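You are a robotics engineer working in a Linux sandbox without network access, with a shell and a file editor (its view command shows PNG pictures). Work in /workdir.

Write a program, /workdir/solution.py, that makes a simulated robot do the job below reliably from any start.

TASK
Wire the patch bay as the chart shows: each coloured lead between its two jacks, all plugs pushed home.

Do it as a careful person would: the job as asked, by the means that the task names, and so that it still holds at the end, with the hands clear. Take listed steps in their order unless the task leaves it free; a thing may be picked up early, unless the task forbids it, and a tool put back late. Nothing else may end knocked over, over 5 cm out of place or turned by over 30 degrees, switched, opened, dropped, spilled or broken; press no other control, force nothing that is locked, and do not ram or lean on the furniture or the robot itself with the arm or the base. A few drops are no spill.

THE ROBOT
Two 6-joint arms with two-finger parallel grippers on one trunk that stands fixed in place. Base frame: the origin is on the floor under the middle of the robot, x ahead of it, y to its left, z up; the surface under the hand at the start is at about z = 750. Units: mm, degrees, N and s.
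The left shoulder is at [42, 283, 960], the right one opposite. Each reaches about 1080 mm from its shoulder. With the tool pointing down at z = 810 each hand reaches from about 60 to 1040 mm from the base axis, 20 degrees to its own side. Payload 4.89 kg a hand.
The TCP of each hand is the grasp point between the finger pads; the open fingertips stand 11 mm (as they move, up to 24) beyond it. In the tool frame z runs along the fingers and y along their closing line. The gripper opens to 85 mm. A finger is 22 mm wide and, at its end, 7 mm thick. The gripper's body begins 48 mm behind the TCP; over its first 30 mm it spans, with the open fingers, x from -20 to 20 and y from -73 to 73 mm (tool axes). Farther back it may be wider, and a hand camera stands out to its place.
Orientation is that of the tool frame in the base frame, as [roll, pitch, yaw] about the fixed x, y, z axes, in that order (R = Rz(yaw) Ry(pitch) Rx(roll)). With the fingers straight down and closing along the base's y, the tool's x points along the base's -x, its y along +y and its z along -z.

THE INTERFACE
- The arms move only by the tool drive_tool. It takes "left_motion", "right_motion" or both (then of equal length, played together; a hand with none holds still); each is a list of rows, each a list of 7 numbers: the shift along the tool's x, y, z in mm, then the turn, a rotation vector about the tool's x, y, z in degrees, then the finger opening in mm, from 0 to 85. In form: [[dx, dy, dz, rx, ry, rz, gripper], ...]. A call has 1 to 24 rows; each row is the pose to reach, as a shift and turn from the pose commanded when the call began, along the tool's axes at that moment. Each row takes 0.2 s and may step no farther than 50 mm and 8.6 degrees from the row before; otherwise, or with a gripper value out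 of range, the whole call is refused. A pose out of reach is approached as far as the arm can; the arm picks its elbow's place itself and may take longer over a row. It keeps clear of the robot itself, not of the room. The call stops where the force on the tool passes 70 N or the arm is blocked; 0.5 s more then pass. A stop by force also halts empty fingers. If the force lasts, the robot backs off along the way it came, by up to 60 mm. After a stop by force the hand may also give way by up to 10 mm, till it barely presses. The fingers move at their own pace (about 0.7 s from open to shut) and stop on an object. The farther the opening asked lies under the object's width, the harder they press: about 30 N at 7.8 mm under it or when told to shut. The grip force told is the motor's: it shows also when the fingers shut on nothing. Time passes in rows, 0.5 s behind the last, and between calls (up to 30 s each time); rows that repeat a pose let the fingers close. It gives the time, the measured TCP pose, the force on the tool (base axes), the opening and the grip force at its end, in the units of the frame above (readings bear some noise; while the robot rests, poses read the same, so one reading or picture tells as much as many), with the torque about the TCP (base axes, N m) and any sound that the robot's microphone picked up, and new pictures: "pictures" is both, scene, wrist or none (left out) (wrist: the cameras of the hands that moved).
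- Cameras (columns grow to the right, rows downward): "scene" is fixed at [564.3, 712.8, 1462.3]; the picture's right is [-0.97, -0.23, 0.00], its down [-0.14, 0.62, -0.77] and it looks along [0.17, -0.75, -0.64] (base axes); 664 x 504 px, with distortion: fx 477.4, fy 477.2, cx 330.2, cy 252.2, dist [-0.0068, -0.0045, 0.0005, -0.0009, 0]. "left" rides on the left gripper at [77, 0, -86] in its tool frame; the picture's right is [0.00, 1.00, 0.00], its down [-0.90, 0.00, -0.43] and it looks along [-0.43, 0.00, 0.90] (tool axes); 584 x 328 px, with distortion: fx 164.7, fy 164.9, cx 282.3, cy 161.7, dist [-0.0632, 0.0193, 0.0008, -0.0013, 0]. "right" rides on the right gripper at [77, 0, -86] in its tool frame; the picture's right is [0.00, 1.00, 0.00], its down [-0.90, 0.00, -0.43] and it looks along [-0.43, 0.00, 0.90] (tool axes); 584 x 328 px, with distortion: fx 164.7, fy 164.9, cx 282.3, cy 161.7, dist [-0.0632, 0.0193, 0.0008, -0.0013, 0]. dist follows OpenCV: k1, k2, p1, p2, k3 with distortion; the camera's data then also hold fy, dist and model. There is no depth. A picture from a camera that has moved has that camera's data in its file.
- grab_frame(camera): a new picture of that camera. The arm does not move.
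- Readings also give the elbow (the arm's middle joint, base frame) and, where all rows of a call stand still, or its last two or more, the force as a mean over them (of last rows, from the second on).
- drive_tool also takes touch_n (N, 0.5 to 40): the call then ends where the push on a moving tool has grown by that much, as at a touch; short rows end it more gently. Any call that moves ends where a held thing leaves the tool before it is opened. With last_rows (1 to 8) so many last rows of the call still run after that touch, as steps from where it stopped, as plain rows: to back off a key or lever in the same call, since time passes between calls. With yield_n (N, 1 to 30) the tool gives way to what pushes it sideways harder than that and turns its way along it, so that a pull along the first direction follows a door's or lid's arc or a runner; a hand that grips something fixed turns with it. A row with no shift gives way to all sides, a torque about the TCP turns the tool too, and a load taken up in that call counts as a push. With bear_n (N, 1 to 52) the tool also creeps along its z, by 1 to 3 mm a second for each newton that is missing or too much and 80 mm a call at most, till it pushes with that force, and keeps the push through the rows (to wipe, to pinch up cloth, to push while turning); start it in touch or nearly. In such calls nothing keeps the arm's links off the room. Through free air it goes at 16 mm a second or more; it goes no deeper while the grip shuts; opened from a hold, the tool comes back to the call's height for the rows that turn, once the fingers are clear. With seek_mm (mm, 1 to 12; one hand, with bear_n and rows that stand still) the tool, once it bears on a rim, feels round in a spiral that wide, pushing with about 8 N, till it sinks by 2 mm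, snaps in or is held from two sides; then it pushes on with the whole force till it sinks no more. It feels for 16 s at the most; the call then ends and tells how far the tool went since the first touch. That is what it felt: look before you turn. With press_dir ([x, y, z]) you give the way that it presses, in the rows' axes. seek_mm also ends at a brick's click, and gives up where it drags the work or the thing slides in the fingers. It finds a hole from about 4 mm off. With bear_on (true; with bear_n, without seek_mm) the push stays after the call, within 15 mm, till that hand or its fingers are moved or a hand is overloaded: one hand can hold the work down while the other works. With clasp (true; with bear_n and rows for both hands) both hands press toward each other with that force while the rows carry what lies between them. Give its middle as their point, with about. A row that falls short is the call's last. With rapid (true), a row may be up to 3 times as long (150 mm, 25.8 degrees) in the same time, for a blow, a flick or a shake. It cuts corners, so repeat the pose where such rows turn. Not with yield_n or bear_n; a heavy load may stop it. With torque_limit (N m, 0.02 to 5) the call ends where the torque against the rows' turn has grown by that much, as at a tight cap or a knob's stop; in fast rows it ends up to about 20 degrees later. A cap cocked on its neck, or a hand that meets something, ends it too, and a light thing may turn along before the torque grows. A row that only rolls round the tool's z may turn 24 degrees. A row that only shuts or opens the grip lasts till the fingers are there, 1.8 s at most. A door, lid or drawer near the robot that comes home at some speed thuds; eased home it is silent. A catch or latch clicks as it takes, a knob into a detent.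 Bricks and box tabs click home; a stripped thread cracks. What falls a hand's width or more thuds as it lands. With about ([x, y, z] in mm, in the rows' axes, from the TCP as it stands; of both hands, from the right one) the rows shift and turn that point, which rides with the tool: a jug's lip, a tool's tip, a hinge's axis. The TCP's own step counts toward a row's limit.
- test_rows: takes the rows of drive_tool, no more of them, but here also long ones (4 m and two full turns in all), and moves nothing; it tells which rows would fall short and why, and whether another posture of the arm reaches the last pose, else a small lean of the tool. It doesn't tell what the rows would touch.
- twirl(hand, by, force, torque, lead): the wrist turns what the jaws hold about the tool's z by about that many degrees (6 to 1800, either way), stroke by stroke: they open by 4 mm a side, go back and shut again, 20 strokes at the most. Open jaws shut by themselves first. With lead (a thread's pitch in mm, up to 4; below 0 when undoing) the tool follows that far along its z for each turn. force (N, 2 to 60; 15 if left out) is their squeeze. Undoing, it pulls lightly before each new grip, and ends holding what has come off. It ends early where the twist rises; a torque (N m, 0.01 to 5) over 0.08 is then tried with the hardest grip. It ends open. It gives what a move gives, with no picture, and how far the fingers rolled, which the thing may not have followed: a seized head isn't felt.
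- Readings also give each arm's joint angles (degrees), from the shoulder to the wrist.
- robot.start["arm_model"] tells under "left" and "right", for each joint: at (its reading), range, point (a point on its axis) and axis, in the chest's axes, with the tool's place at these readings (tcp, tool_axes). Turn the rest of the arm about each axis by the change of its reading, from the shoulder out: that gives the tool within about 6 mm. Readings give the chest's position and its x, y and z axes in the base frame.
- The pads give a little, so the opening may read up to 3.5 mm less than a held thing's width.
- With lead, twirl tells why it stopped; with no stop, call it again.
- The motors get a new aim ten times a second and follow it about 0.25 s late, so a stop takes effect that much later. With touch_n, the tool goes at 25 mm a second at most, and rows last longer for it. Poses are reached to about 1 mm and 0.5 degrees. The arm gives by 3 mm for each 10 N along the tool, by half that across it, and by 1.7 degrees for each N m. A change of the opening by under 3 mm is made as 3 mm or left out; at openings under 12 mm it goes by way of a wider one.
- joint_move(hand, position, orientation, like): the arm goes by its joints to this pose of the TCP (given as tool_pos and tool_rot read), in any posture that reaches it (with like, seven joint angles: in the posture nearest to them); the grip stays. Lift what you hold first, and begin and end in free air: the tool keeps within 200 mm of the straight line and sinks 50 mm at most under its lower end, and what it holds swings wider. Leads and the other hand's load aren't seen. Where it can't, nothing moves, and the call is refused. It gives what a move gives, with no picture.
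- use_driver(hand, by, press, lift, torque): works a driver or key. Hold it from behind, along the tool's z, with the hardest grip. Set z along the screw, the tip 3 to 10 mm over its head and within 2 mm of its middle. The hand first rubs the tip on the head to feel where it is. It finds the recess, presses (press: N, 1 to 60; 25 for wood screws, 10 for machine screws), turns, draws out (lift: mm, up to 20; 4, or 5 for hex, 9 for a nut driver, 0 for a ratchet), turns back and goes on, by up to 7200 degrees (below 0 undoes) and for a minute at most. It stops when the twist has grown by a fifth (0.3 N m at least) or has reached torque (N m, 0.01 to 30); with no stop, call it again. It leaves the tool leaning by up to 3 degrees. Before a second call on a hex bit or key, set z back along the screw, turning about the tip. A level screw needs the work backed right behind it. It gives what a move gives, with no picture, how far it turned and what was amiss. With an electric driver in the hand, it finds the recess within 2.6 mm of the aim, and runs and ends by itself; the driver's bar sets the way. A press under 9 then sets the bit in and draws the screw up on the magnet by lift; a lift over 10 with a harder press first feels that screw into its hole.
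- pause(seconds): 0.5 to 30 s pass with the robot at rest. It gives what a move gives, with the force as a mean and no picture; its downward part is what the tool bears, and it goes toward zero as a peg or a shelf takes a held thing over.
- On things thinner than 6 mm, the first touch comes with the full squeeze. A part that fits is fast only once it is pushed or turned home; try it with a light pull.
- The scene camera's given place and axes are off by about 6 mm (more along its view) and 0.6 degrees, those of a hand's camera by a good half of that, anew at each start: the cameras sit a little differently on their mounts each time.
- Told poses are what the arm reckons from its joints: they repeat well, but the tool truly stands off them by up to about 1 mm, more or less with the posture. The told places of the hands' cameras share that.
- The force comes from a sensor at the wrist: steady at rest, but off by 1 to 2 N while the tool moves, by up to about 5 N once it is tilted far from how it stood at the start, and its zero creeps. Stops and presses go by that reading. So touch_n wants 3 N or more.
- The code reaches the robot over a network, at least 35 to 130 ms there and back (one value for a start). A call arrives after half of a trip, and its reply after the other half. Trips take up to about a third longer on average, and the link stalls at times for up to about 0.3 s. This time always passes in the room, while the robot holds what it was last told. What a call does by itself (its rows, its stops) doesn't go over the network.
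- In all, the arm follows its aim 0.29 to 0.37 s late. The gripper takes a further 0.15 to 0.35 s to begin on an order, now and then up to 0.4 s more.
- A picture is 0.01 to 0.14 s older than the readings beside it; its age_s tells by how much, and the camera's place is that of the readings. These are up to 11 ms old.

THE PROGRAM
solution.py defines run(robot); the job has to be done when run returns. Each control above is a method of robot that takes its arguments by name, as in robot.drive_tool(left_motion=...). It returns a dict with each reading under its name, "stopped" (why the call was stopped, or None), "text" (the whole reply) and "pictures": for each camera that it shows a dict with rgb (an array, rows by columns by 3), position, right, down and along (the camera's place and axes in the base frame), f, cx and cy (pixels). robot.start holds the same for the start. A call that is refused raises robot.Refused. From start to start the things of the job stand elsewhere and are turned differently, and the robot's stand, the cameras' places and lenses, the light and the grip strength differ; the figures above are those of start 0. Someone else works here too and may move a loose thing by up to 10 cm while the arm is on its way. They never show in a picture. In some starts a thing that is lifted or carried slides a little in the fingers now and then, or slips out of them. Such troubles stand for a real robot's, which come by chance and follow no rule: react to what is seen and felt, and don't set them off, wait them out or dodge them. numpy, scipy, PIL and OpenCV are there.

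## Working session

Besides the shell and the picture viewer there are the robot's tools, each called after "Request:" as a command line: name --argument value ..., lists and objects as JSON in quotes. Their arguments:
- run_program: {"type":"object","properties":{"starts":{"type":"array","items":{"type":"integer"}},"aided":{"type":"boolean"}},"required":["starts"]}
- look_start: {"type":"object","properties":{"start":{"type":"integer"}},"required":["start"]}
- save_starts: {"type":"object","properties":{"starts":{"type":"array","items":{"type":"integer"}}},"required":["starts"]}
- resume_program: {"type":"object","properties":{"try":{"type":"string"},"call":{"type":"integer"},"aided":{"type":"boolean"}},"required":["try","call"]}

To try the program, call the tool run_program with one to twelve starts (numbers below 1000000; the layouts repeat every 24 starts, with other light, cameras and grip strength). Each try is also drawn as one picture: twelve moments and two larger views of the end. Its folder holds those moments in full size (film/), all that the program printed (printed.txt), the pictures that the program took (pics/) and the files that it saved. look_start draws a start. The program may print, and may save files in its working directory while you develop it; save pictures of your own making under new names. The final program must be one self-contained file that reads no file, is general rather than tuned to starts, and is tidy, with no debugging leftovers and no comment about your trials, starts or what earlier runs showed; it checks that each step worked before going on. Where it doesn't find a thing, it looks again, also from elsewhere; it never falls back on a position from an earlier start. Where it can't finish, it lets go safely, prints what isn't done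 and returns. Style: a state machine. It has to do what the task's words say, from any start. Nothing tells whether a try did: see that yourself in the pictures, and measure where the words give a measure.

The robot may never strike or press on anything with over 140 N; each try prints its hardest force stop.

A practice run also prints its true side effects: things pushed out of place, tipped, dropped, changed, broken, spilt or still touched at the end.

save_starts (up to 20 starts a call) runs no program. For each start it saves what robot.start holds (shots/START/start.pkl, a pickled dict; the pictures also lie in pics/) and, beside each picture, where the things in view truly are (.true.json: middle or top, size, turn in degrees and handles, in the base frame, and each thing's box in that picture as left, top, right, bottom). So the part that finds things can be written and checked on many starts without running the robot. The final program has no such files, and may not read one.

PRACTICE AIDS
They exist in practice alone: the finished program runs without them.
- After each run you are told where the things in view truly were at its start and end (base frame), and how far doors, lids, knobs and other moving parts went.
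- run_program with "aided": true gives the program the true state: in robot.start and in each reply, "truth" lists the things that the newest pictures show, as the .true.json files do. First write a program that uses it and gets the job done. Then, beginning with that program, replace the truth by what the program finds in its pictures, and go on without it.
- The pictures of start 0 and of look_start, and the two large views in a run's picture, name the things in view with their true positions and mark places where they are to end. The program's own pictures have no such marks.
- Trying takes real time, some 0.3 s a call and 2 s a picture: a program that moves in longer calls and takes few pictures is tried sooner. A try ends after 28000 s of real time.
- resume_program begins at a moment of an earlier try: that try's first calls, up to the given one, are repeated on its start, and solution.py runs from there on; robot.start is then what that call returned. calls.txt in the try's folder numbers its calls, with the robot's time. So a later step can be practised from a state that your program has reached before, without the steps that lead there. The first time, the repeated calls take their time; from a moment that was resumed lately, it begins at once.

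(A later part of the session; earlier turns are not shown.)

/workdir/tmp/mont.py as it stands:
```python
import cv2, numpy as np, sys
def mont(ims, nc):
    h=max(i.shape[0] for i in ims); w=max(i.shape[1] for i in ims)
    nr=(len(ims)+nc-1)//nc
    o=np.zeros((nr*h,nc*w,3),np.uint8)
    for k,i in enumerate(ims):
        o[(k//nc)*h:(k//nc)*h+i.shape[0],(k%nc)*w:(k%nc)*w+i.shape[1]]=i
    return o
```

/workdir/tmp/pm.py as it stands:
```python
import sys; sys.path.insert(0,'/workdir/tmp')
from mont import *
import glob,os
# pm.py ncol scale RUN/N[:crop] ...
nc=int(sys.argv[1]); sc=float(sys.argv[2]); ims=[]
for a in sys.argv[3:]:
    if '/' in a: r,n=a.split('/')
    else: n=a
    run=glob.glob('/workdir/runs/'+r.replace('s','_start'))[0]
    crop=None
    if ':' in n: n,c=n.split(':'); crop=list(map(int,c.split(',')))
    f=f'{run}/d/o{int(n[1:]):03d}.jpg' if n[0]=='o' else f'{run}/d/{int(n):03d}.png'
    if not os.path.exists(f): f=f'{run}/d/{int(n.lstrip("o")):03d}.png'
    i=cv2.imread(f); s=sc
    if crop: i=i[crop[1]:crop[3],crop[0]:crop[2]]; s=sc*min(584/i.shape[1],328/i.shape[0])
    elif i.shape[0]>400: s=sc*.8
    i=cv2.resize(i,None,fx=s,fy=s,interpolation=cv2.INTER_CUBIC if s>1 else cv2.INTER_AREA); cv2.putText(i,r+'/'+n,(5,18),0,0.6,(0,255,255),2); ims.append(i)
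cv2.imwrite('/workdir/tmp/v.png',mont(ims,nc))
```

Request:
run_program --starts '[0,5,9,14,4,6,10,11]' --aided true

```text
start 0: the program ran to its end; ended at 967 s after 453 calls; force stops 0; side effects: none; picture: runs/015_start0/film.png
truly, at the start (base frame, mm): red lead middle [697.0, 156.0, 762.0]; red plug middle [645.0, 232.0, 757.0], turned -157.0 degrees; red plug middle [681.0, 249.0, 757.0], turned -156.0 degrees; blue lead middle [847.0, -541.0, 756.0]; blue plug middle [940.0, -553.0, 757.0], turned 68.0 degrees; blue plug middle [927.0, -591.0, 757.0], turned 71.0 degrees; yellow lead middle [735.0, -526.0, 762.0]; yellow plug middle [820.0, -491.0, 757.0], turned 102.0 degrees; yellow plug middle [830.0, -523.0, 760.0], turned 96.0 degrees; green lead middle [882.0, 252.0, 762.0]; green plug middle [790.0, 235.0, 757.0], turned -91.0 degrees; green plug middle [790.0, 275.0, 757.0], turned -91.0 degrees; white lead middle [865.0, 190.0, 762.0]; white plug middle [785.0, 143.0, 757.0], turned -71.0 degrees; white plug middle [771.0, 180.0, 757.0], turned -71.0 degrees; purple lead middle [631.0, -415.0, 762.0]
truly, at the end (base frame, mm): red lead middle [915.0, 38.0, 910.0]; red plug middle [923.0, 26.0, 809.0], turned 51.0 degrees; red plug middle [887.0, 42.0, 836.0], turned 51.0 degrees; blue lead middle [898.0, -9.0, 914.0]; blue plug middle [913.0, -13.0, 809.0], turned 86.0 degrees; blue plug middle [865.0, -3.0, 838.0], turned 73.0 degrees; yellow lead middle [893.0, -39.0, 910.0]; yellow plug middle [904.0, -52.0, 809.0], turned 46.0 degrees; yellow plug middle [865.0, -30.0, 836.0], turned 56.0 degrees; green lead middle [886.0, -78.0, 911.0]; green plug middle [895.0, -91.0, 809.0], turned 61.0 degrees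; green plug middle [853.0, -76.0, 836.0], turned 57.0 degrees; white lead middle [886.0, -113.0, 910.0]; white plug middle [885.0, -130.0, 809.0], turned 22.0 degrees; white plug middle [861.0, -93.0, 836.0], turned 21.0 degrees; purple lead middle [631.0, -415.0, 762.0]

start 5: the program ran to its end; ended at 1866 s after 1006 calls; force stops 0; side effects: none; picture: runs/015_start5/film.png
truly, at the start (base frame, mm): red lead middle [782.0, 111.0, 762.0]; red plug middle [726.0, 184.0, 757.0], turned -154.0 degrees; red plug middle [761.0, 202.0, 757.0], turned -154.0 degrees; blue lead middle [846.0, -563.0, 762.0]; blue plug middle [926.0, -514.0, 757.0], turned 109.0 degrees; blue plug middle [940.0, -552.0, 757.0], turned 109.0 degrees; yellow lead middle [694.0, -426.0, 762.0]; yellow plug middle [786.0, -433.0, 757.0], turned 74.0 degrees; yellow plug middle [776.0, -471.0, 757.0], turned 74.0 degrees; green lead middle [932.0, 302.0, 762.0]; green plug middle [840.0, 285.0, 757.0], turned -91.0 degrees; green plug middle [840.0, 325.0, 757.0], turned -91.0 degrees; white lead middle [940.0, 183.0, 762.0]; white plug middle [864.0, 130.0, 757.0], turned -66.0 degrees; white plug middle [847.0, 166.0, 757.0], turned -66.0 degrees; purple lead middle [874.0, -388.0, 762.0]
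truly, at the end (base frame, mm): red lead middle [869.0, 55.0, 910.0]; red plug middle [876.0, 41.0, 810.0], turned 49.0 degrees; red plug middle [843.0, 58.0, 835.0], turned 45.0 degrees; blue lead middle [825.0, 15.0, 864.0]; blue plug middle [886.0, 3.0, 810.0], turned 55.0 degrees; blue plug middle [771.0, -41.0, 774.0], turned 30.0 degrees; yellow lead middle [872.0, -24.0, 908.0]; yellow plug middle [898.0, -36.0, 809.0], turned 59.0 degrees; yellow plug middle [838.0, -50.0, 832.0], turned -13.0 degrees; green lead middle [896.0, -64.0, 911.0]; green plug middle [909.0, -74.0, 810.0], turned 78.0 degrees; green plug middle [865.0, -74.0, 836.0], turned 76.0 degrees; white lead middle [914.0, -96.0, 907.0]; white plug middle [920.0, -113.0, 810.0], turned 56.0 degrees; white plug middle [881.0, -96.0, 832.0], turned 40.0 degrees; purple lead middle [920.0, -222.0, 900.0]

start 9: the program ran to its end; ended at 2007 s after 1175 calls; force stops 0; side effects: none; picture: runs/015_start9/film.png
truly, at the start (base frame, mm): red lead middle [682.0, 97.0, 762.0]; red plug middle [667.0, 189.0, 757.0], turned 177.0 degrees; red plug middle [707.0, 188.0, 757.0], turned 177.0 degrees; blue lead middle [734.0, -500.0, 762.0]; blue plug middle [824.0, -524.0, 757.0], turned 64.0 degrees; blue plug middle [807.0, -560.0, 757.0], turned 64.0 degrees; yellow lead middle [826.0, -475.0, 762.0]; yellow plug middle [918.0, -464.0, 757.0], turned 86.0 degrees; yellow plug middle [916.0, -504.0, 757.0], turned 86.0 degrees; green lead middle [932.0, 302.0, 762.0]; green plug middle [840.0, 285.0, 757.0], turned -91.0 degrees; green plug middle [840.0, 325.0, 757.0], turned -91.0 degrees; white lead middle [981.0, 167.0, 762.0]; white plug middle [902.0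, 119.0, 757.0], turned -70.0 degrees; white plug middle [888.0, 156.0, 757.0], turned -70.0 degrees; purple lead middle [754.0, -375.0, 762.0]
truly, at the end (base frame, mm): red lead middle [866.0, 2.0, 899.0]; red plug middle [891.0, 31.0, 809.0], turned 65.0 degrees; red plug middle [830.0, -14.0, 809.0], turned 76.0 degrees; blue lead middle [858.0, 2.0, 899.0]; blue plug middle [894.0, -9.0, 810.0], turned 62.0 degrees; blue plug middle [827.0, 25.0, 809.0], turned 53.0 degrees; yellow lead middle [866.0, -69.0, 900.0]; yellow plug middle [898.0, -49.0, 810.0], turned 63.0 degrees; yellow plug middle [837.0, -94.0, 809.0], turned 11.0 degrees; green lead middle [870.0, -128.0, 898.0]; green plug middle [901.0, -89.0, 809.0], turned 53.0 degrees; green plug middle [844.0, -173.0, 809.0], turned 14.0 degrees; white lead middle [876.0, -138.0, 901.0]; white plug middle [904.0, -129.0, 809.0], turned 18.0 degrees; white plug middle [841.0, -134.0, 810.0], turned 24.0 degrees; purple lead middle [885.0, -239.0, 899.0]

start 14: the program ran to its end; ended at 1821 s after 975 calls; force stops 0; side effects: white patch lead is still touched; picture: runs/015_start14/film.png
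truly, at the start (base frame, mm): red lead middle [644.0, 108.0, 762.0]; red plug middle [643.0, 201.0, 757.0], turned 169.0 degrees; red plug middle [682.0, 194.0, 757.0], turned 169.0 degrees; blue lead middle [875.0, -563.0, 762.0]; blue plug middle [967.0, -580.0, 757.0], turned 67.0 degrees; blue plug middle [952.0, -617.0, 757.0], turned 68.0 degrees; yellow lead middle [700.0, -507.0, 762.0]; yellow plug middle [791.0, -490.0, 757.0], turned 89.0 degrees; yellow plug middle [792.0, -530.0, 757.0], turned 89.0 degrees; green lead middle [882.0, 253.0, 762.0]; green plug middle [790.0, 235.0, 757.0], turned -91.0 degrees; green plug middle [790.0, 275.0, 757.0], turned -91.0 degrees; white lead middle [872.0, 140.0, 762.0]; white plug middle [779.0, 131.0, 757.0], turned -95.0 degrees; white plug middle [782.0, 170.0, 757.0], turned -95.0 degrees; purple lead middle [628.0, -338.0, 762.0]
truly, at the end (base frame, mm): red lead middle [857.0, 37.0, 910.0]; red plug middle [866.0, 23.0, 810.0], turned 63.0 degrees; red plug middle [825.0, 33.0, 835.0], turned 54.0 degrees; blue lead middle [856.0, -3.0, 911.0]; blue plug middle [869.0, -17.0, 810.0], turned 63.0 degrees; blue plug middle [825.0, -3.0, 836.0], turned 66.0 degrees; yellow lead middle [825.0, -27.0, 860.0]; yellow plug middle [871.0, -56.0, 810.0], turned 57.0 degrees; yellow plug middle [788.0, -110.0, 810.0], turned -6.0 degrees; green lead middle [866.0, -78.0, 909.0]; green plug middle [874.0, -96.0, 810.0], turned 67.0 degrees; green plug middle [826.0, -86.0, 834.0], turned 45.0 degrees; white lead middle [849.0, -122.0, 892.0]; white plug middle [877.0, -136.0, 810.0], turned 45.0 degrees; white plug middle [782.0, -150.0, 812.0], turned 27.0 degrees; purple lead middle [856.0, -244.0, 901.0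]

start 4: the program ran to its end; ended at 463 s after 224 calls; force stops 0; side effects: duster is still touched; picture: runs/015_start4/film.png
truly, at the start (base frame, mm): red lead middle [630.0, 243.0, 762.0]; red plug middle [663.0, 330.0, 757.0], turned 148.0 degrees; red plug middle [697.0, 309.0, 757.0], turned 148.0 degrees; blue lead middle [695.0, -524.0, 762.0]; blue plug middle [788.0, -519.0, 757.0], turned 81.0 degrees; blue plug middle [783.0, -558.0, 757.0], turned 81.0 degrees; yellow lead middle [859.0, -411.0, 762.0]; yellow plug middle [952.0, -414.0, 757.0], turned 77.0 degrees; yellow plug middle [943.0, -453.0, 757.0], turned 77.0 degrees; green lead middle [882.0, 301.0, 761.0]; green plug middle [790.0, 285.0, 757.0], turned -91.0 degrees; green plug middle [790.0, 325.0, 757.0], turned -91.0 degrees; white lead middle [831.0, 229.0, 761.0]; white plug middle [750.0, 183.0, 757.0], turned -71.0 degrees; white plug middle [736.0, 221.0, 757.0], turned -71.0 degrees; purple lead middle [617.0, -357.0, 762.0]
truly, at the end (base frame, mm): red lead middle [841.0, 98.0, 913.0]; red plug middle [808.0, 99.0, 839.0], turned -123.0 degrees; red plug middle [851.0, 88.0, 809.0], turned -116.0 degrees; blue lead middle [843.0, 62.0, 911.0]; blue plug middle [858.0, 49.0, 809.0], turned 62.0 degrees; blue plug middle [809.0, 67.0, 837.0], turned 56.0 degrees; yellow lead middle [859.0, -411.0, 762.0]; yellow plug middle [952.0, -414.0, 757.0], turned 77.0 degrees; yellow plug middle [943.0, -453.0, 757.0], turned 77.0 degrees; green lead middle [882.0, 301.0, 761.0]; green plug middle [790.0, 285.0, 757.0], turned -91.0 degrees; green plug middle [790.0, 325.0, 757.0], turned -91.0 degrees; white lead middle [831.0, 229.0, 761.0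]; white plug middle [750.0, 183.0, 757.0], turned -71.0 degrees; white plug middle [736.0, 221.0, 757.0], turned -71.0 degrees; purple lead middle [617.0, -357.0, 762.0]

start 6: the program ran to its end; ended at 1730 s after 916 calls; force stops 0; side effects: none; picture: runs/015_start6/film.png
truly, at the start (base frame, mm): red lead middle [681.0, 189.0, 762.0]; red plug middle [665.0, 281.0, 757.0], turned 178.0 degrees; red plug middle [705.0, 280.0, 757.0], turned 178.0 degrees; blue lead middle [841.0, -404.0, 755.0]; blue plug middle [930.0, -372.0, 757.0], turned 96.0 degrees; blue plug middle [936.0, -411.0, 757.0], turned 97.0 degrees; yellow lead middle [783.0, -453.0, 761.0]; yellow plug middle [874.0, -473.0, 757.0], turned 66.0 degrees; yellow plug middle [849.0, -523.0, 757.0], turned 57.0 degrees; green lead middle [882.0, 352.0, 762.0]; green plug middle [790.0, 335.0, 757.0], turned -91.0 degrees; green plug middle [790.0, 375.0, 757.0], turned -91.0 degrees; white lead middle [899.0, 266.0, 762.0]; white plug middle [809.0, 243.0, 757.0], turned -87.0 degrees; white plug middle [806.0, 283.0, 757.0], turned -87.0 degrees; purple lead middle [748.0, -340.0, 762.0]
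truly, at the end (base frame, mm): red lead middle [812.0, 92.0, 900.0]; red plug middle [834.0, 121.0, 809.0], turned 62.0 degrees; red plug middle [778.0, 70.0, 809.0], turned 71.0 degrees; blue lead middle [806.0, 100.0, 901.0]; blue plug middle [842.0, 82.0, 810.0], turned 80.0 degrees; blue plug middle [772.0, 110.0, 810.0], turned 85.0 degrees; yellow lead middle [823.0, 16.0, 900.0]; yellow plug middle [849.0, 42.0, 809.0], turned 63.0 degrees; yellow plug middle [793.0, -8.0, 809.0], turned 26.0 degrees; green lead middle [840.0, -46.0, 898.0]; green plug middle [856.0, 2.0, 809.0], turned 59.0 degrees; green plug middle [807.0, -87.0, 809.0], turned 56.0 degrees; white lead middle [830.0, -47.0, 901.0]; white plug middle [863.0, -37.0, 809.0], turned 32.0 degrees; white plug middle [800.0, -48.0, 809.0], turned 33.0 degrees; purple lead middle [855.0, -148.0, 900.0]

start 10: the program ran to its end; ended at 2048 s after 1084 calls; force stops 0; side effects: none; picture: runs/015_start10/film.png
truly, at the start (base frame, mm): red lead middle [634.0, 230.0, 762.0]; red plug middle [671.0, 315.0, 757.0], turned 145.0 degrees; red plug middle [704.0, 293.0, 757.0], turned 145.0 degrees; blue lead middle [703.0, -617.0, 762.0]; blue plug middle [784.0, -572.0, 757.0], turned 107.0 degrees; blue plug middle [796.0, -610.0, 757.0], turned 107.0 degrees; yellow lead middle [797.0, -501.0, 762.0]; yellow plug middle [889.0, -489.0, 757.0], turned 86.0 degrees; yellow plug middle [887.0, -529.0, 757.0], turned 86.0 degrees; green lead middle [882.0, 253.0, 762.0]; green plug middle [790.0, 235.0, 757.0], turned -91.0 degrees; green plug middle [790.0, 275.0, 757.0], turned -91.0 degrees; white lead middle [988.0, 152.0, 762.0]; white plug middle [898.0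, 130.0, 757.0], turned -88.0 degrees; white plug middle [896.0, 170.0, 757.0], turned -88.0 degrees; purple lead middle [785.0, -355.0, 762.0]
truly, at the end (base frame, mm): red lead middle [834.0, 7.0, 900.0]; red plug middle [806.0, -19.0, 809.0], turned -47.0 degrees; red plug middle [864.0, 28.0, 809.0], turned -115.0 degrees; blue lead middle [829.0, 6.0, 898.0]; blue plug middle [870.0, -11.0, 810.0], turned 51.0 degrees; blue plug middle [801.0, 20.0, 809.0], turned 33.0 degrees; yellow lead middle [846.0, -74.0, 900.0]; yellow plug middle [875.0, -51.0, 809.0], turned 30.0 degrees; yellow plug middle [817.0, -99.0, 809.0], turned 11.0 degrees; green lead middle [851.0, -133.0, 898.0]; green plug middle [880.0, -91.0, 809.0], turned 36.0 degrees; green plug middle [828.0, -178.0, 809.0], turned 21.0 degrees; white lead middle [858.0, -141.0, 901.0]; white plug middle [886.0, -130.0, 809.0], turned 31.0 degrees; white plug middle [822.0, -138.0, 810.0], turned 28.0 degrees; purple lead middle [872.0, -239.0, 900.0]

start 11: the program ran to its end; ended at 1697 s after 835 calls; force stops 0; side effects: yellow patch a on the floor; yellow patch b on the floor; picture: runs/015_start11/film.png
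truly, at the start (base frame, mm): red lead middle [699.0, 181.0, 762.0]; red plug middle [698.0, 274.0, 757.0], turned 168.0 degrees; red plug middle [737.0, 266.0, 757.0], turned 169.0 degrees; blue lead middle [673.0, -566.0, 762.0]; blue plug middle [755.0, -521.0, 757.0], turned 106.0 degrees; blue plug middle [767.0, -559.0, 757.0], turned 107.0 degrees; yellow lead middle [872.0, -494.0, 762.0]; yellow plug middle [963.0, -473.0, 757.0], turned 91.0 degrees; yellow plug middle [964.0, -513.0, 757.0], turned 91.0 degrees; green lead middle [932.0, 302.0, 762.0]; green plug middle [840.0, 285.0, 757.0], turned -91.0 degrees; green plug middle [840.0, 325.0, 757.0], turned -91.0 degrees; white lead middle [982.0, 212.0, 762.0]; white plug middle [889.0, 198.0, 757.0], turned -93.0 degrees; white plug middle [891.0, 238.0, 757.0], turned -93.0 degrees; purple lead middle [799.0, -348.0, 762.0]
truly, at the end (base frame, mm): red lead middle [543.0, -273.0, 902.0]; red plug middle [557.0, -254.0, 804.0], turned 146.0 degrees; red plug middle [556.0, -314.0, 825.0], turned 149.0 degrees; blue lead middle [570.0, -309.0, 858.0]; blue plug middle [596.0, -246.0, 804.0], turned 140.0 degrees; blue plug middle [574.0, -372.0, 750.0], turned 133.0 degrees; yellow lead middle [601.0, -495.0, 8.0]; yellow plug middle [483.0, -542.0, 8.0], turned 153.0 degrees; green lead middle [716.0, -255.0, 896.0]; green plug middle [674.0, -229.0, 806.0], turned 150.0 degrees; green plug middle [765.0, -275.0, 807.0], turned 127.0 degrees; white lead middle [724.0, -248.0, 898.0]; white plug middle [713.0, -221.0, 807.0], turned 146.0 degrees; white plug middle [726.0, -283.0, 807.0], turned 153.0 degrees; purple lead middle [821.0, -228.0, 899.0]; purple plug middle [792.0, -204.0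, 808.0], turned 115.0 degrees
```

```bash
cd /workdir; for s in 0 5 9 14 4 6 10 11; do echo == $s; grep -E "SETBACK|CRASH|STOPPED|END|ABORT|STATE unplug|STATE clear|creep stop" runs/015_start$s/log.txt | cut -c1-170; cat runs/015_start$s/printed.txt | tail -5; done
```

```text
== 0
[ 207.9 c98 p29] STATE clear_neighbour blue
[ 876.3 c417 p103] SETBACK the loose plug was not found
[ 915.5 c430 p109] SETBACK the loose plug was not found
[ 923.0 c432 p110] STATE unplug white
[ 928.2 c434 p111] SETBACK the plug is not where it was
[ 932.5 c436 p112] STATE unplug white
[ 937.7 c438 p113] SETBACK the plug is not where it was
[ 942.0 c440 p114] STATE unplug white
[ 947.4 c442 p115] SETBACK the plug is not where it was
[ 951.6 c444 p116] STATE unplug white
[ 956.9 c446 p117] SETBACK the plug is not where it was
[ 961.2 c448 p118] STATE unplug white
[ 966.2 c450 p119] SETBACK the plug is not where it was
[ 966.2 c450 p119] ABORT
[ 966.2 c453 p122] END real 903
== 5
[ 845.9 c415 p100] SETBACK the loose plug was not found
[1174.5 c573 p140] STATE unplug orange
[1577.1 c860 p173] SETBACK the plug did not snap home
[1612.9 c875 p179] SETBACK the loose plug was not found
[1619.8 c877 p180] STATE unplug white
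[1703.8 c925 p190] SETBACK the loose plug was not found
[1737.2 c938 p196] SETBACK the loose plug was not found
[1743.7 c940 p197] STATE unplug white
[1830.2 c991 p207] SETBACK the loose plug was not found
[1863.1 c1003 p213] SETBACK the loose plug was not found
[1863.1 c1003 p213] ABORT
[1863.1 c1006 p216] END real 1931
== 9
[1793.3 c1030 p177] SETBACK the plug does not find its jack
[2007.3 c1175 p194] END real 2267
== 14
[ 490.0 c238 p62] STATE unplug yellow
[ 567.5 c279 p70] STATE unplug yellow
[ 987.1 c483 p115] SETBACK the loose plug was not found
[1368.1 c679 p157] SETBACK the plug did not snap home
[1581.0 c796 p179] SETBACK the loose plug was not found
[1788.3 c958 p186] SETBACK the plug did not snap home
[1796.9 c962 p187] STATE unplug white
[1801.8 c964 p188] SETBACK the plug is not where it was
[1806.0 c966 p189] STATE unplug white
[1811.2 c968 p190] SETBACK the plug is not where it was
[1815.4 c970 p191] STATE unplug white
[1820.6 c972 p192] SETBACK the plug is not where it was
[1820.6 c972 p192] ABORT
[1820.6 c975 p195] END real 1909
== 4
[ 331.4 c170 p42] SETBACK the yellow lead is not where it was
[ 346.9 c176 p45] SETBACK the yellow lead is not where it was
[ 361.2 c182 p48] SETBACK the yellow lead is not where it was
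[ 394.1 c194 p53] SETBACK the cord is not where it was
[ 409.1 c200 p56] SETBACK the yellow lead is not where it was
[ 424.8 c206 p59] SETBACK the yellow lead is not where it was
[ 462.6 c221 p64] SETBACK the fingers stopped at 0 mm
[ 462.6 c221 p64] ABORT
[ 462.6 c224 p67] END real 426
== 6
[1279.5 c654 p146] SETBACK the plug wedges in its jack
[1729.8 c916 p196] END real 1785
== 10
[ 311.6 c160 p42] STATE unplug blue
[ 385.9 c204 p50] STATE unplug blue
[ 484.2 c260 p62] STATE clear_neighbour yellow
[ 498.1 c266 p65] SETBACK the lead cannot be taken hold of
[ 982.9 c503 p120] SETBACK the loose plug was not found
[1177.3 c591 p146] SETBACK the cord is not where it was
[1200.1 c602 p151] SETBACK the cord is not where it was
[1236.1 c617 p156] SETBACK the fingers stopped at 0 mm
[1965.6 c1034 p231] SETBACK the plug did not snap home
[2047.7 c1084 p239] END real 2063
== 11
[1578.9 c789 p178] SETBACK the loose plug was not found
[1617.6 c803 p184] SETBACK the loose plug was not found
[1622.7 c805 p185] STATE unplug yellow
[1631.8 c808 p186] SETBACK the plug is not where it was
[1640.0 c811 p187] STATE unplug yellow
[1648.4 c814 p188] SETBACK the plug is not where it was
[1655.7 c817 p189] STATE unplug yellow
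[1664.0 c820 p190] SETBACK the plug is not where it was
[1671.3 c823 p191] STATE unplug yellow
[1679.4 c826 p192] SETBACK the plug is not where it was
[1686.8 c829 p193] STATE unplug yellow
[1695.9 c832 p194] SETBACK the plug is not where it was
[1695.9 c832 p194] ABORT
[1695.9 c835 p197] END real 1630
```

View /workdir/runs/015_start9/film.png

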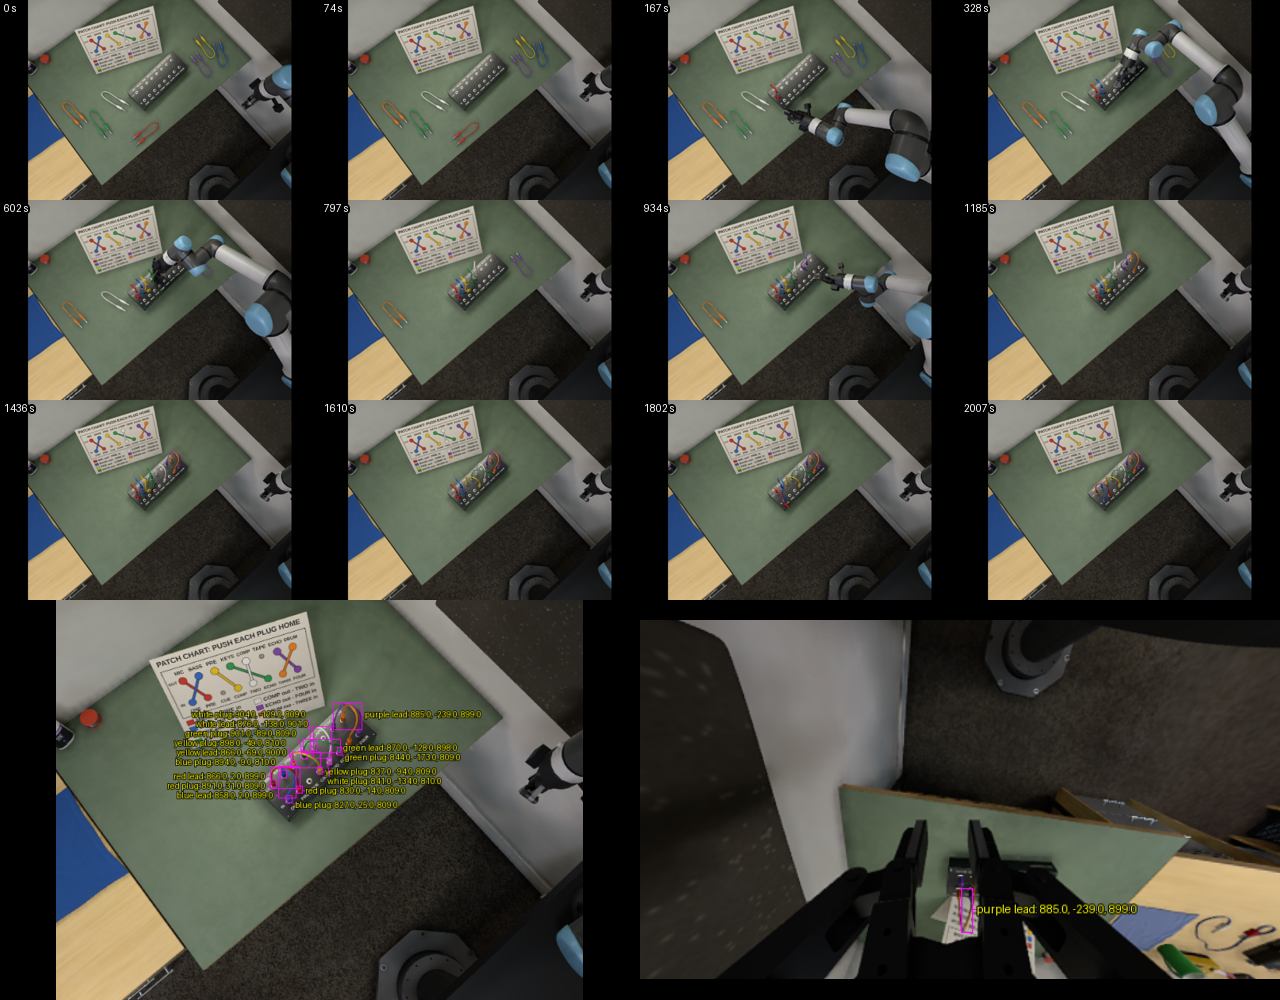

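```bash
cd /workdir; tmp/lg 015_start11 1130 1580 230 | grep -v -E "hanging|in hand|align" | tail -75
```

```text
[1131.9 c537 p131] last look [0.4 0.3 0. ] 0.1 0.79 1.0 | -
[1137.1 c539 p131] width 13.9 37.6 [-0.4 -0.3 -0. ] [ 1.8 -2.6 -0.4]
[1138.7 c540 p131] STATE bring_first orange
[1156.1 c545 p132] side -76 0.6 (0, 7) -49.0
[1176.7 c559 p134] peck 0 0 11.2
[1192.4 c572 p135] STATE find_second orange
[1207.0 c578 p137] second [[-41.0, -19.0, 27.0, 0.64, [0.29, -0.19]]]
[1207.0 c578 p137] -
[1211.1 c580 p138] second [[-41.0, -20.0, 27.0, 0.7, [0.27, -0.27]]]
[1211.1 c580 p138] -
[1216.9 c582 p139] fixtures: bay [874. -89. 802.] -71.6 0.051 0.051
[1216.9 c582 p139] STATE find_second orange
[1228.1 c586 p141] second [[-14.0, 57.0, -36.0, 0.58, [-0.08, -0.91]]]
[1228.1 c586 p141] -
[1234.0 c588 p142] second [[-41.0, -18.0, 25.0, 0.59, [0.4, -0.28]]]
[1234.0 c588 p142] -
[1239.8 c590 p143] second [[-40.0, -19.0, 26.0, 0.63, [0.25, -0.27]]]
[1239.8 c590 p143] -
[1239.8 c590 p143] STATE take_second orange
[1239.8 c590 p143] second plan 1.6 right 35.0 0.5 28.0 leans [-79, -79, -79, -79] [[-40, -16], [-40, -32], [-40, -48], [-40, -64]]
[1248.5 c593 p144] last look [ 0.1 -0. -0.4] 3.0 0.81 1.0 | -
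[1255.7 c597 p144] width 13.9 37.8 [ 0.7 0.3 -0.4] [-0.3 0.4 -0.8]
[1271.6 c610 p146] peck 0 0 3.9
[1283.5 c620 p146] peck 1 0 5.3
[1306.7 c638 p148] fixtures: bay [874. -89. 802.] -71.6 0.053 0.052
[1306.7 c638 p148] STATE find_second purple
[1320.6 c643 p150] second [[-40.0, -16.0, 25.0, 0.68, [0.21, -0.44]]]
[1320.6 c643 p150] -
[1326.2 c645 p151] second [[-41.0, -16.0, 25.0, 0.73, [0.31, -0.34]]]
[1326.2 c645 p151] -
[1326.2 c645 p151] STATE take_second purple
[1326.2 c645 p151] second plan 10.4 right 45.0 3.5 28.0 leans [-94, -94, -94, -94, -94, -94, -94, -94] [[-40, -16], [-40, -32], [-40, -48], [-40, -64], [-20, -80], [0, -96], [20, -80], [40, -64]]
[1339.9 c649 p152] last look [0.7 0. 0.3] 0.8 0.77 0.96 | -
[1347.3 c653 p152] width 13.9 37.8 [-0.7 0.1 0.5] [-0.3 1.4 -1.4]
[1369.0 c668 p154] peck 0 0 8.9
[1393.8 c686 p156] fixtures: bay [874. -89. 802.] -71.6 0.056 0.055
[1393.8 c686 p156] STATE find_second white
[1406.8 c691 p158] second []
[1410.8 c693 p159] second [[-27.0, -35.0, 26.0, 0.54, [0.31, -0.06]]]
[1410.8 c693 p159] TRUE along 1.0 off [2.7 0.1 1.1] ang 19.7
[1410.8 c693 p159] STATE take_second white
[1410.8 c693 p159] second plan 1.8 right 35.0 0.2 28.0 leans [-79, -79, -79] [[-40, -32], [-20, -48], [0, -64]]
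[1417.8 c695 p160] last look [ 0.3 1.8 -1. ] 5.4 0.65 0.89 | TRUE along 1.5 off [2.8 2.1 0.6] ang 23.3
[1425.2 c699 p160] width 13.9 38.3 [0.2 0.6 0.8] [0.6 0.9 0.7]
[1442.7 c713 p162] peck 0 0 11.3
[1464.1 c729 p164] fixtures: bay [874. -91. 802.] -72.6 0.057 0.055
[1464.1 c729 p164] STATE find_second green
[1476.9 c734 p166] second [[-17.0, -40.0, 24.0, 0.64, [-0.16, 0.63]], [-27.0, -22.0, 20.0, 0.62, [0.47, -0.42]], [3.0, -12.0, 7.0, 0.57, [-0.14, 0.55]]]
[1476.9 c734 p166] TRUE along 3.2 off [-3.2 -6.1 1.2] ang 43.2
[1481.4 c736 p167] second [[-23.0, -31.0, 25.0, 0.74, [0.37, -0.26]]]
[1481.4 c736 p167] TRUE along 2.0 off [3.3 0.8 0.8] ang 24.9
[1486.0 c738 p168] second [[-23.0, -31.0, 25.0, 0.75, [0.38, -0.24]]]
[1486.0 c738 p168] TRUE along 1.9 off [3.5 0.9 0.8] ang 23.8
[1486.0 c738 p168] STATE take_second green
[1486.0 c738 p168] second plan 2.3 right 35.0 0.0 28.0 leans [-94, -94, -94, -94, -94, -94, -94, -94] [[-20, -32], [-20, -48], [0, -64], [20, -80], [40, -96], [60, -96], [80, -80], [80, -64]]
[1495.1 c741 p169] last look [-0. -0. -0.3] 0.0 0.81 1.0 | TRUE along 2.2 off [3.4 1. 0.7] ang 23.8
[1502.4 c745 p169] width 13.6 37.9 [ 0.3 -0.5 0.2] [-0.1 1.4 -0.2]
[1524.7 c760 p171] peck 0 0 9.9
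[1545.5 c775 p172] sound ['heard: pop, thud, thud, thud, thud']
[1547.3 c777 p173] fixtures: bay [1176. 11. 802.] -105.6 0.016 -0.0
[1547.3 c777 p173] STATE find_second yellow
[1559.9 c782 p175] second []
[1565.3 c784 p176] second []
[1570.6 c786 p177] second []
[1578.9 c789 p178] second []
[1578.9 c789 p178] SETBACK the loose plug was not found
```

View /workdir/runs/015_start11/film.png

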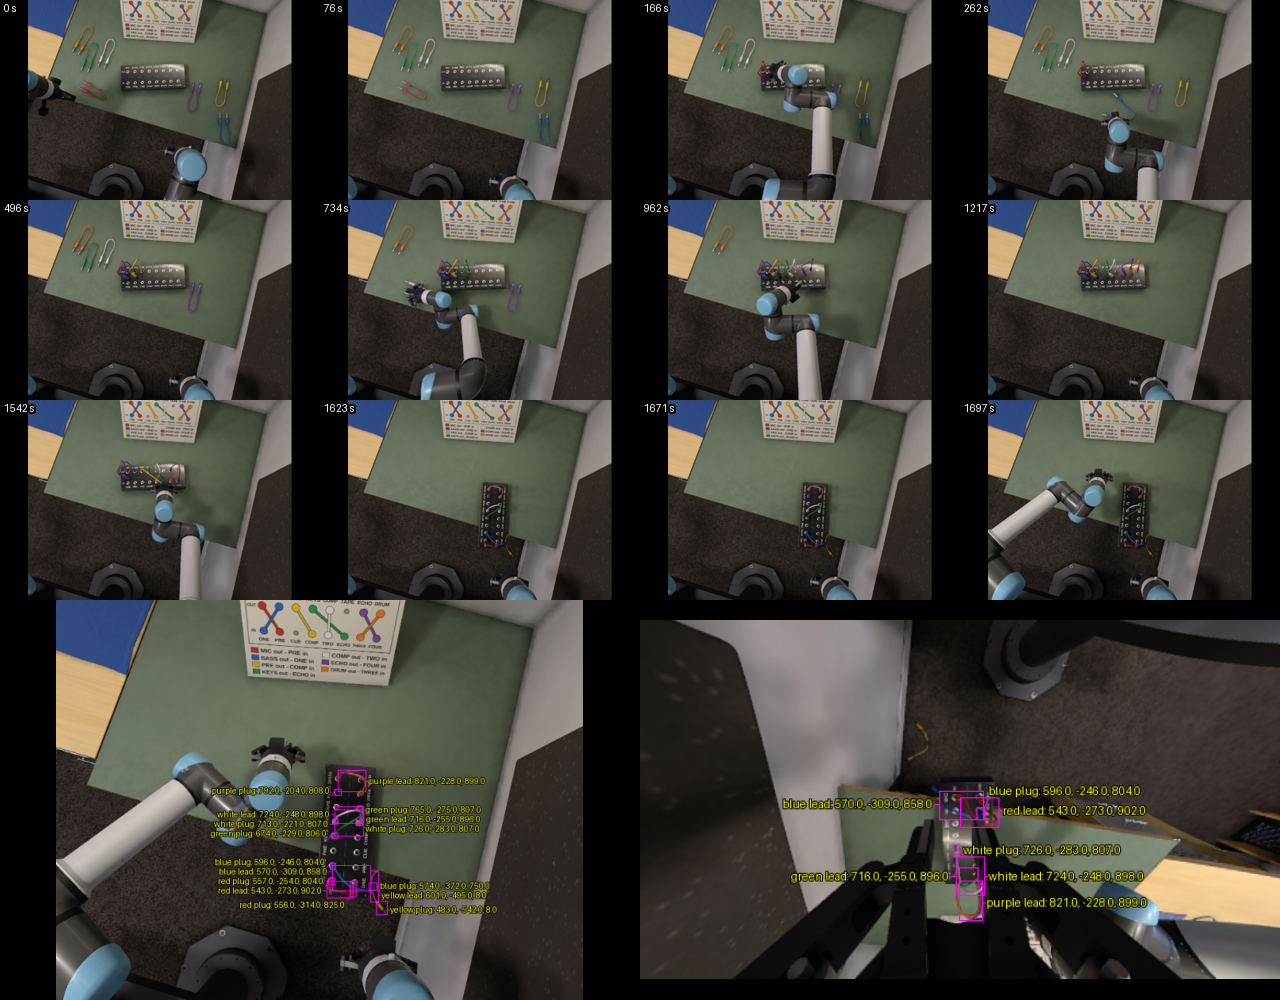

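```bash
cd /workdir; python3 tmp/pm.py 2 1.0 015s11/o167 015s11/o168 015s11/169 015s11/170 015s11/171 015s11/172; grep -E "^\[15[0-4]" runs/015_start11/log.txt | cut -c1-170 | grep -v "      seat"; tmp/lg 015_start11 380 720 200 | grep -E "second|hanging|side"
```

```text
[1502.4 c745 p169]    width 13.6 37.9 [ 0.3 -0.5  0.2] [-0.1  1.4 -0.2]
[1512.6 c748 p169] STATE seat_plug green
[1512.6 c749 p170]    bay 2 [-0.3  0.4  0. ] 0.04
[1513.8 c751 p171]    in hand TRUE along 1.1 off [1.3 0.  0. ] ang 1.1
[1513.8 c751 p171]    bay 2 [0.2 0.4 0. ] -0.06
[1524.7 c760 p171]      peck 0 0 9.9
[1536.3 c770 p171]     sound ['heard: snap']
[1541.6 c774 p172] STATE choose_lead green
[1541.6 c774 p172]     route right [0, 9, 1] [(0.2, 0.1), (1.5, 0.1)]
[1545.5 c775 p172]     sound ['heard: pop, thud, thud, thud, thud']
[1547.3 c777 p173]    fixtures: chart [1108.  -61.  750.] -77.6 0.713
[1547.3 c777 p173]    fixtures: bay [1176.   11.  802.] -105.6 0.016 -0.0
[1547.3 c777 p173] STATE find_second yellow
[1547.3 c777 p173]    look_at left [4.4, 4.5] [768. -46. 849.]
[1547.3 c777 p173]     route left [0, 32, 12, 1] [(1.3, 0.1), (1.6, 0.1), (0.3, 0.1)]
[ 438.3 c203 p53] hanging [-46. 13. -62.] [0.] 0.99 TRUE along -1.2 off [ 2.7 -2.8 0.8] ang 12.0
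[ 438.3 c203 p53] side -91 0.6 (0, 2) -34.0
[ 473.0 c228 p56] STATE find_second yellow
[ 484.2 c233 p58] second [[-41.0, -31.0, 24.0, 0.87, [0.44, -0.25]]]
[ 487.9 c235 p59] second [[-41.0, -32.0, 24.0, 0.77, [0.43, -0.24]]]
[ 591.1 c274 p70] hanging [-47. 35. -80.] [0.2] 0.98 TRUE along 16.6 off [-2.1 27. -3.5] ang 0.4
[ 591.1 c274 p70] side -111 0.6 (0, 3) -19.0
[ 630.6 c304 p73] STATE find_second green
[ 641.1 c309 p75] second [[-25.0, -37.0, 25.0, 0.83, [0.4, -0.07]], [-6.0, -46.0, 36.0, 0.55, [-0.01, 0.17]]]
[ 650.6 c312 p76] second [[-25.0, -37.0, 25.0, 0.79, [0.42, -0.07]], [-2.0, -24.0, 19.0, 0.4, [0.14, -0.28]]]
```

View /workdir/tmp/v.png

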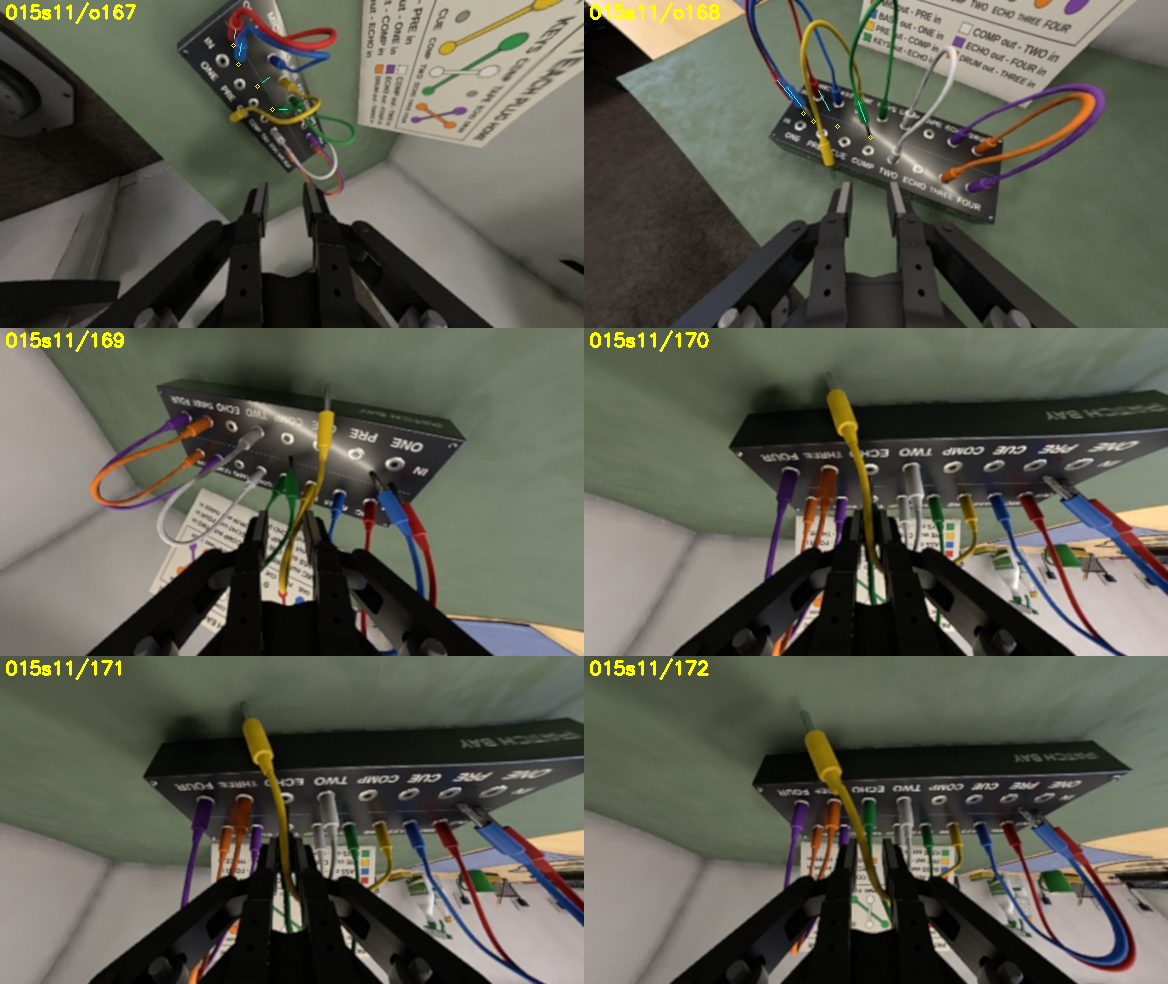

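```bash
cd /workdir; cat tmp/ts.py; for s in 11 5 14 10 9 6; do echo == $s; ./py tmp/ts.py 015_start$s red,blue,yellow,green,white 2>&1 | cut -c1-200 | head -40; done | head -150
```

```text
from dev import *
import re
run=sys.argv[1]; cols=sys.argv[2].split(','); r=glob.glob(f'/workdir/runs/{run}*')[0]
T={}
for l in open(r+'/log.txt'):
    m=re.match(r'\[ *([\d.]+) c\d+ p(\d+)',l)
    if m: T.setdefault(int(m[2]),float(m[1]))
for col in cols:
  last=None
  for f in sorted(glob.glob(r+'/d/*.pkl')):
    n=int(f[-7:-4]); d=pickle.load(open(f,'rb'))
    js=[j for j,c in d['seated'].items() if c==col]
    if len(js)!=1: continue
    bay=Bay(*d['bay']); ps=[t for t in d['truth'] if t['name']==col+' plug']
    q=[(np.array(t['centre'])-bay.jack(js[0]))@bay.axes for t in ps]; q=[(v,t) for v,t in zip(q,ps) if np.linalg.norm(v[:2])>10]
    if q and (last is None or np.linalg.norm(q[0][0]-last)>1.9):
        last=q[0][0]; print(col,n,T.get(n),last.round(),q[0][1]['tilt'])
== 11
red 22 165.8 [-20. -37.  34.] 24
red 39 325.1 [-23. -35.  33.] 28
red 107 948.2 [-22. -30.  33.] 28
red 109 958.8 [-22. -35.  33.] 28
red 150 1320.6 [-24. -34.  33.] 29
red 162 1431.6 [-23. -36.  33.] 29
red 173 1547.3 [ 196. -387.    2.] 2
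Traceback (most recent call last):
  File "/workdir/tmp/ts.py", line 11, in <module>
    n=int(f[-7:-4]); d=pickle.load(open(f,'rb'))
                       ~~~~~~~~~~~^^^^^^^^^^^^^^
_pickle.UnpicklingError: A load persistent id instruction was encountered, but no persistent_load function was specified.
== 5
red 22 161.1 [-26. -28.  33.] 26
red 119 1005.6 [-25. -26.  34.] 26
red 136 1149.7 [-25. -30.  34.] 26
red 144 1207.4 [-25. -27.  34.] 26
red 193 1718.7 [-26. -26.  33.] 27
red 194 1721.5 [-26. -28.  33.] 27
Traceback (most recent call last):
  File "/workdir/tmp/ts.py", line 11, in <module>
    n=int(f[-7:-4]); d=pickle.load(open(f,'rb'))
                       ~~~~~~~~~~~^^^^^^^^^^^^^^
_pickle.UnpicklingError: A load persistent id instruction was encountered, but no persistent_load function was specified.
== 14
red 24 159.4 [-11. -39.  34.] 23
red 118 1002.6 [-12. -37.  33.] 26
red 147 1262.3 [-13. -39.  33.] 26
red 183 1603.1 [-12. -36.  33.] 27
Traceback (most recent call last):
  File "/workdir/tmp/ts.py", line 11, in <module>
    n=int(f[-7:-4]); d=pickle.load(open(f,'rb'))
                       ~~~~~~~~~~~^^^^^^^^^^^^^^
_pickle.UnpicklingError: A load persistent id instruction was encountered, but no persistent_load function was specified.
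== 10
red 22 142.8 [-17. -42.  37.] 4
red 46 340.9 [-16. -44.  37.] 4
red 54 422.0 [-18. -41.  37.] 5
red 55 449.0 [-24. -40.  36.] 11
red 115 953.3 [-24. -38.  36.] 11
red 172 1381.7 [-24. -40.  36.] 11
red 186 1507.4 [-26. -37.  36.] 11
red 195 1589.5 [-25. -40.  36.] 11
red 206 None [-25. -42.  36.] 16
red 211 1734.2 [-26. -40.  36.] 16
red 222 1860.8 [-21. -43.  37.] 8
red 230 1940.5 [ 40. -63.  46.] 2
red 232 1976.8 [ 39. -64.  19.] 0
red 237 2009.3 [ 40. -63.  47.] 1
Traceback (most recent call last):
  File "/workdir/tmp/ts.py", line 11, in <module>
    n=int(f[-7:-4]); d=pickle.load(open(f,'rb'))
                       ~~~~~~~~~~~^^^^^^^^^^^^^^
_pickle.UnpicklingError: A load persistent id instruction was encountered, but no persistent_load function was specified.
== 9
red 22 156.4 [-14. -39.  34.] 22
red 127 1106.6 [-13. -41.  35.] 21
red 132 1133.8 [-14. -38.  35.] 21
red 133 1136.5 [-14. -40.  35.] 21
red 156 1449.9 [-16. -39.  35.] 21
red 165 1534.7 [-14. -41.  35.] 21
red 176 1647.6 [-13. -59.  29.] 27
red 178 1801.6 [ -10. -101.    9.] 29
red 183 1835.8 [ -13. -101.   10.] 33
red 185 1864.5 [ -24. -116.  -16.] 24
red 192 1915.5 [ 41. -63.  45.] 1
Traceback (most recent call last):
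  File "/workdir/tmp/ts.py", line 11, in <module>
    n=int(f[-7:-4]); d=pickle.load(open(f,'rb'))
                       ~~~~~~~~~~~^^^^^^^^^^^^^^
_pickle.UnpicklingError: A load persistent id instruction was encountered, but no persistent_load function was specified.
== 6
red 24 165.7 [-16. -37.  34.] 24
red 95 790.1 [-17. -38.  33.] 28
red 109 922.9 [-15. -37.  32.] 30
red 127 1073.8 [-16. -40.  32.] 30
red 129 1085.2 [-16. -37.  32.] 30
red 134 1123.8 [-18. -37.  32.] 30
red 138 1151.6 [-16. -37.  32.] 32
red 149 1299.7 [-14. -39.  32.] 32
red 157 1361.4 [-16. -36.  32.] 32
red 165 1437.8 [-15. -38.  32.] 32
red 170 1490.3 [ 21. -73.  23.] 54
red 184 1596.1 [ 19. -87.  21.] 57
red 186 1621.5 [ -27. -120.  -19.] 30
red 192 1670.7 [ -30. -118.  -19.] 30
red 194 1695.4 [ 39. -63.  46.] 2
Traceback (most recent call last):
  File "/workdir/tmp/ts.py", line 11, in <module>
    n=int(f[-7:-4]); d=pickle.load(open(f,'rb'))
                       ~~~~~~~~~~~^^^^^^^^^^^^^^
_pickle.UnpicklingError: A load persistent id instruction was encountered, but no persistent_load function was specified.
```

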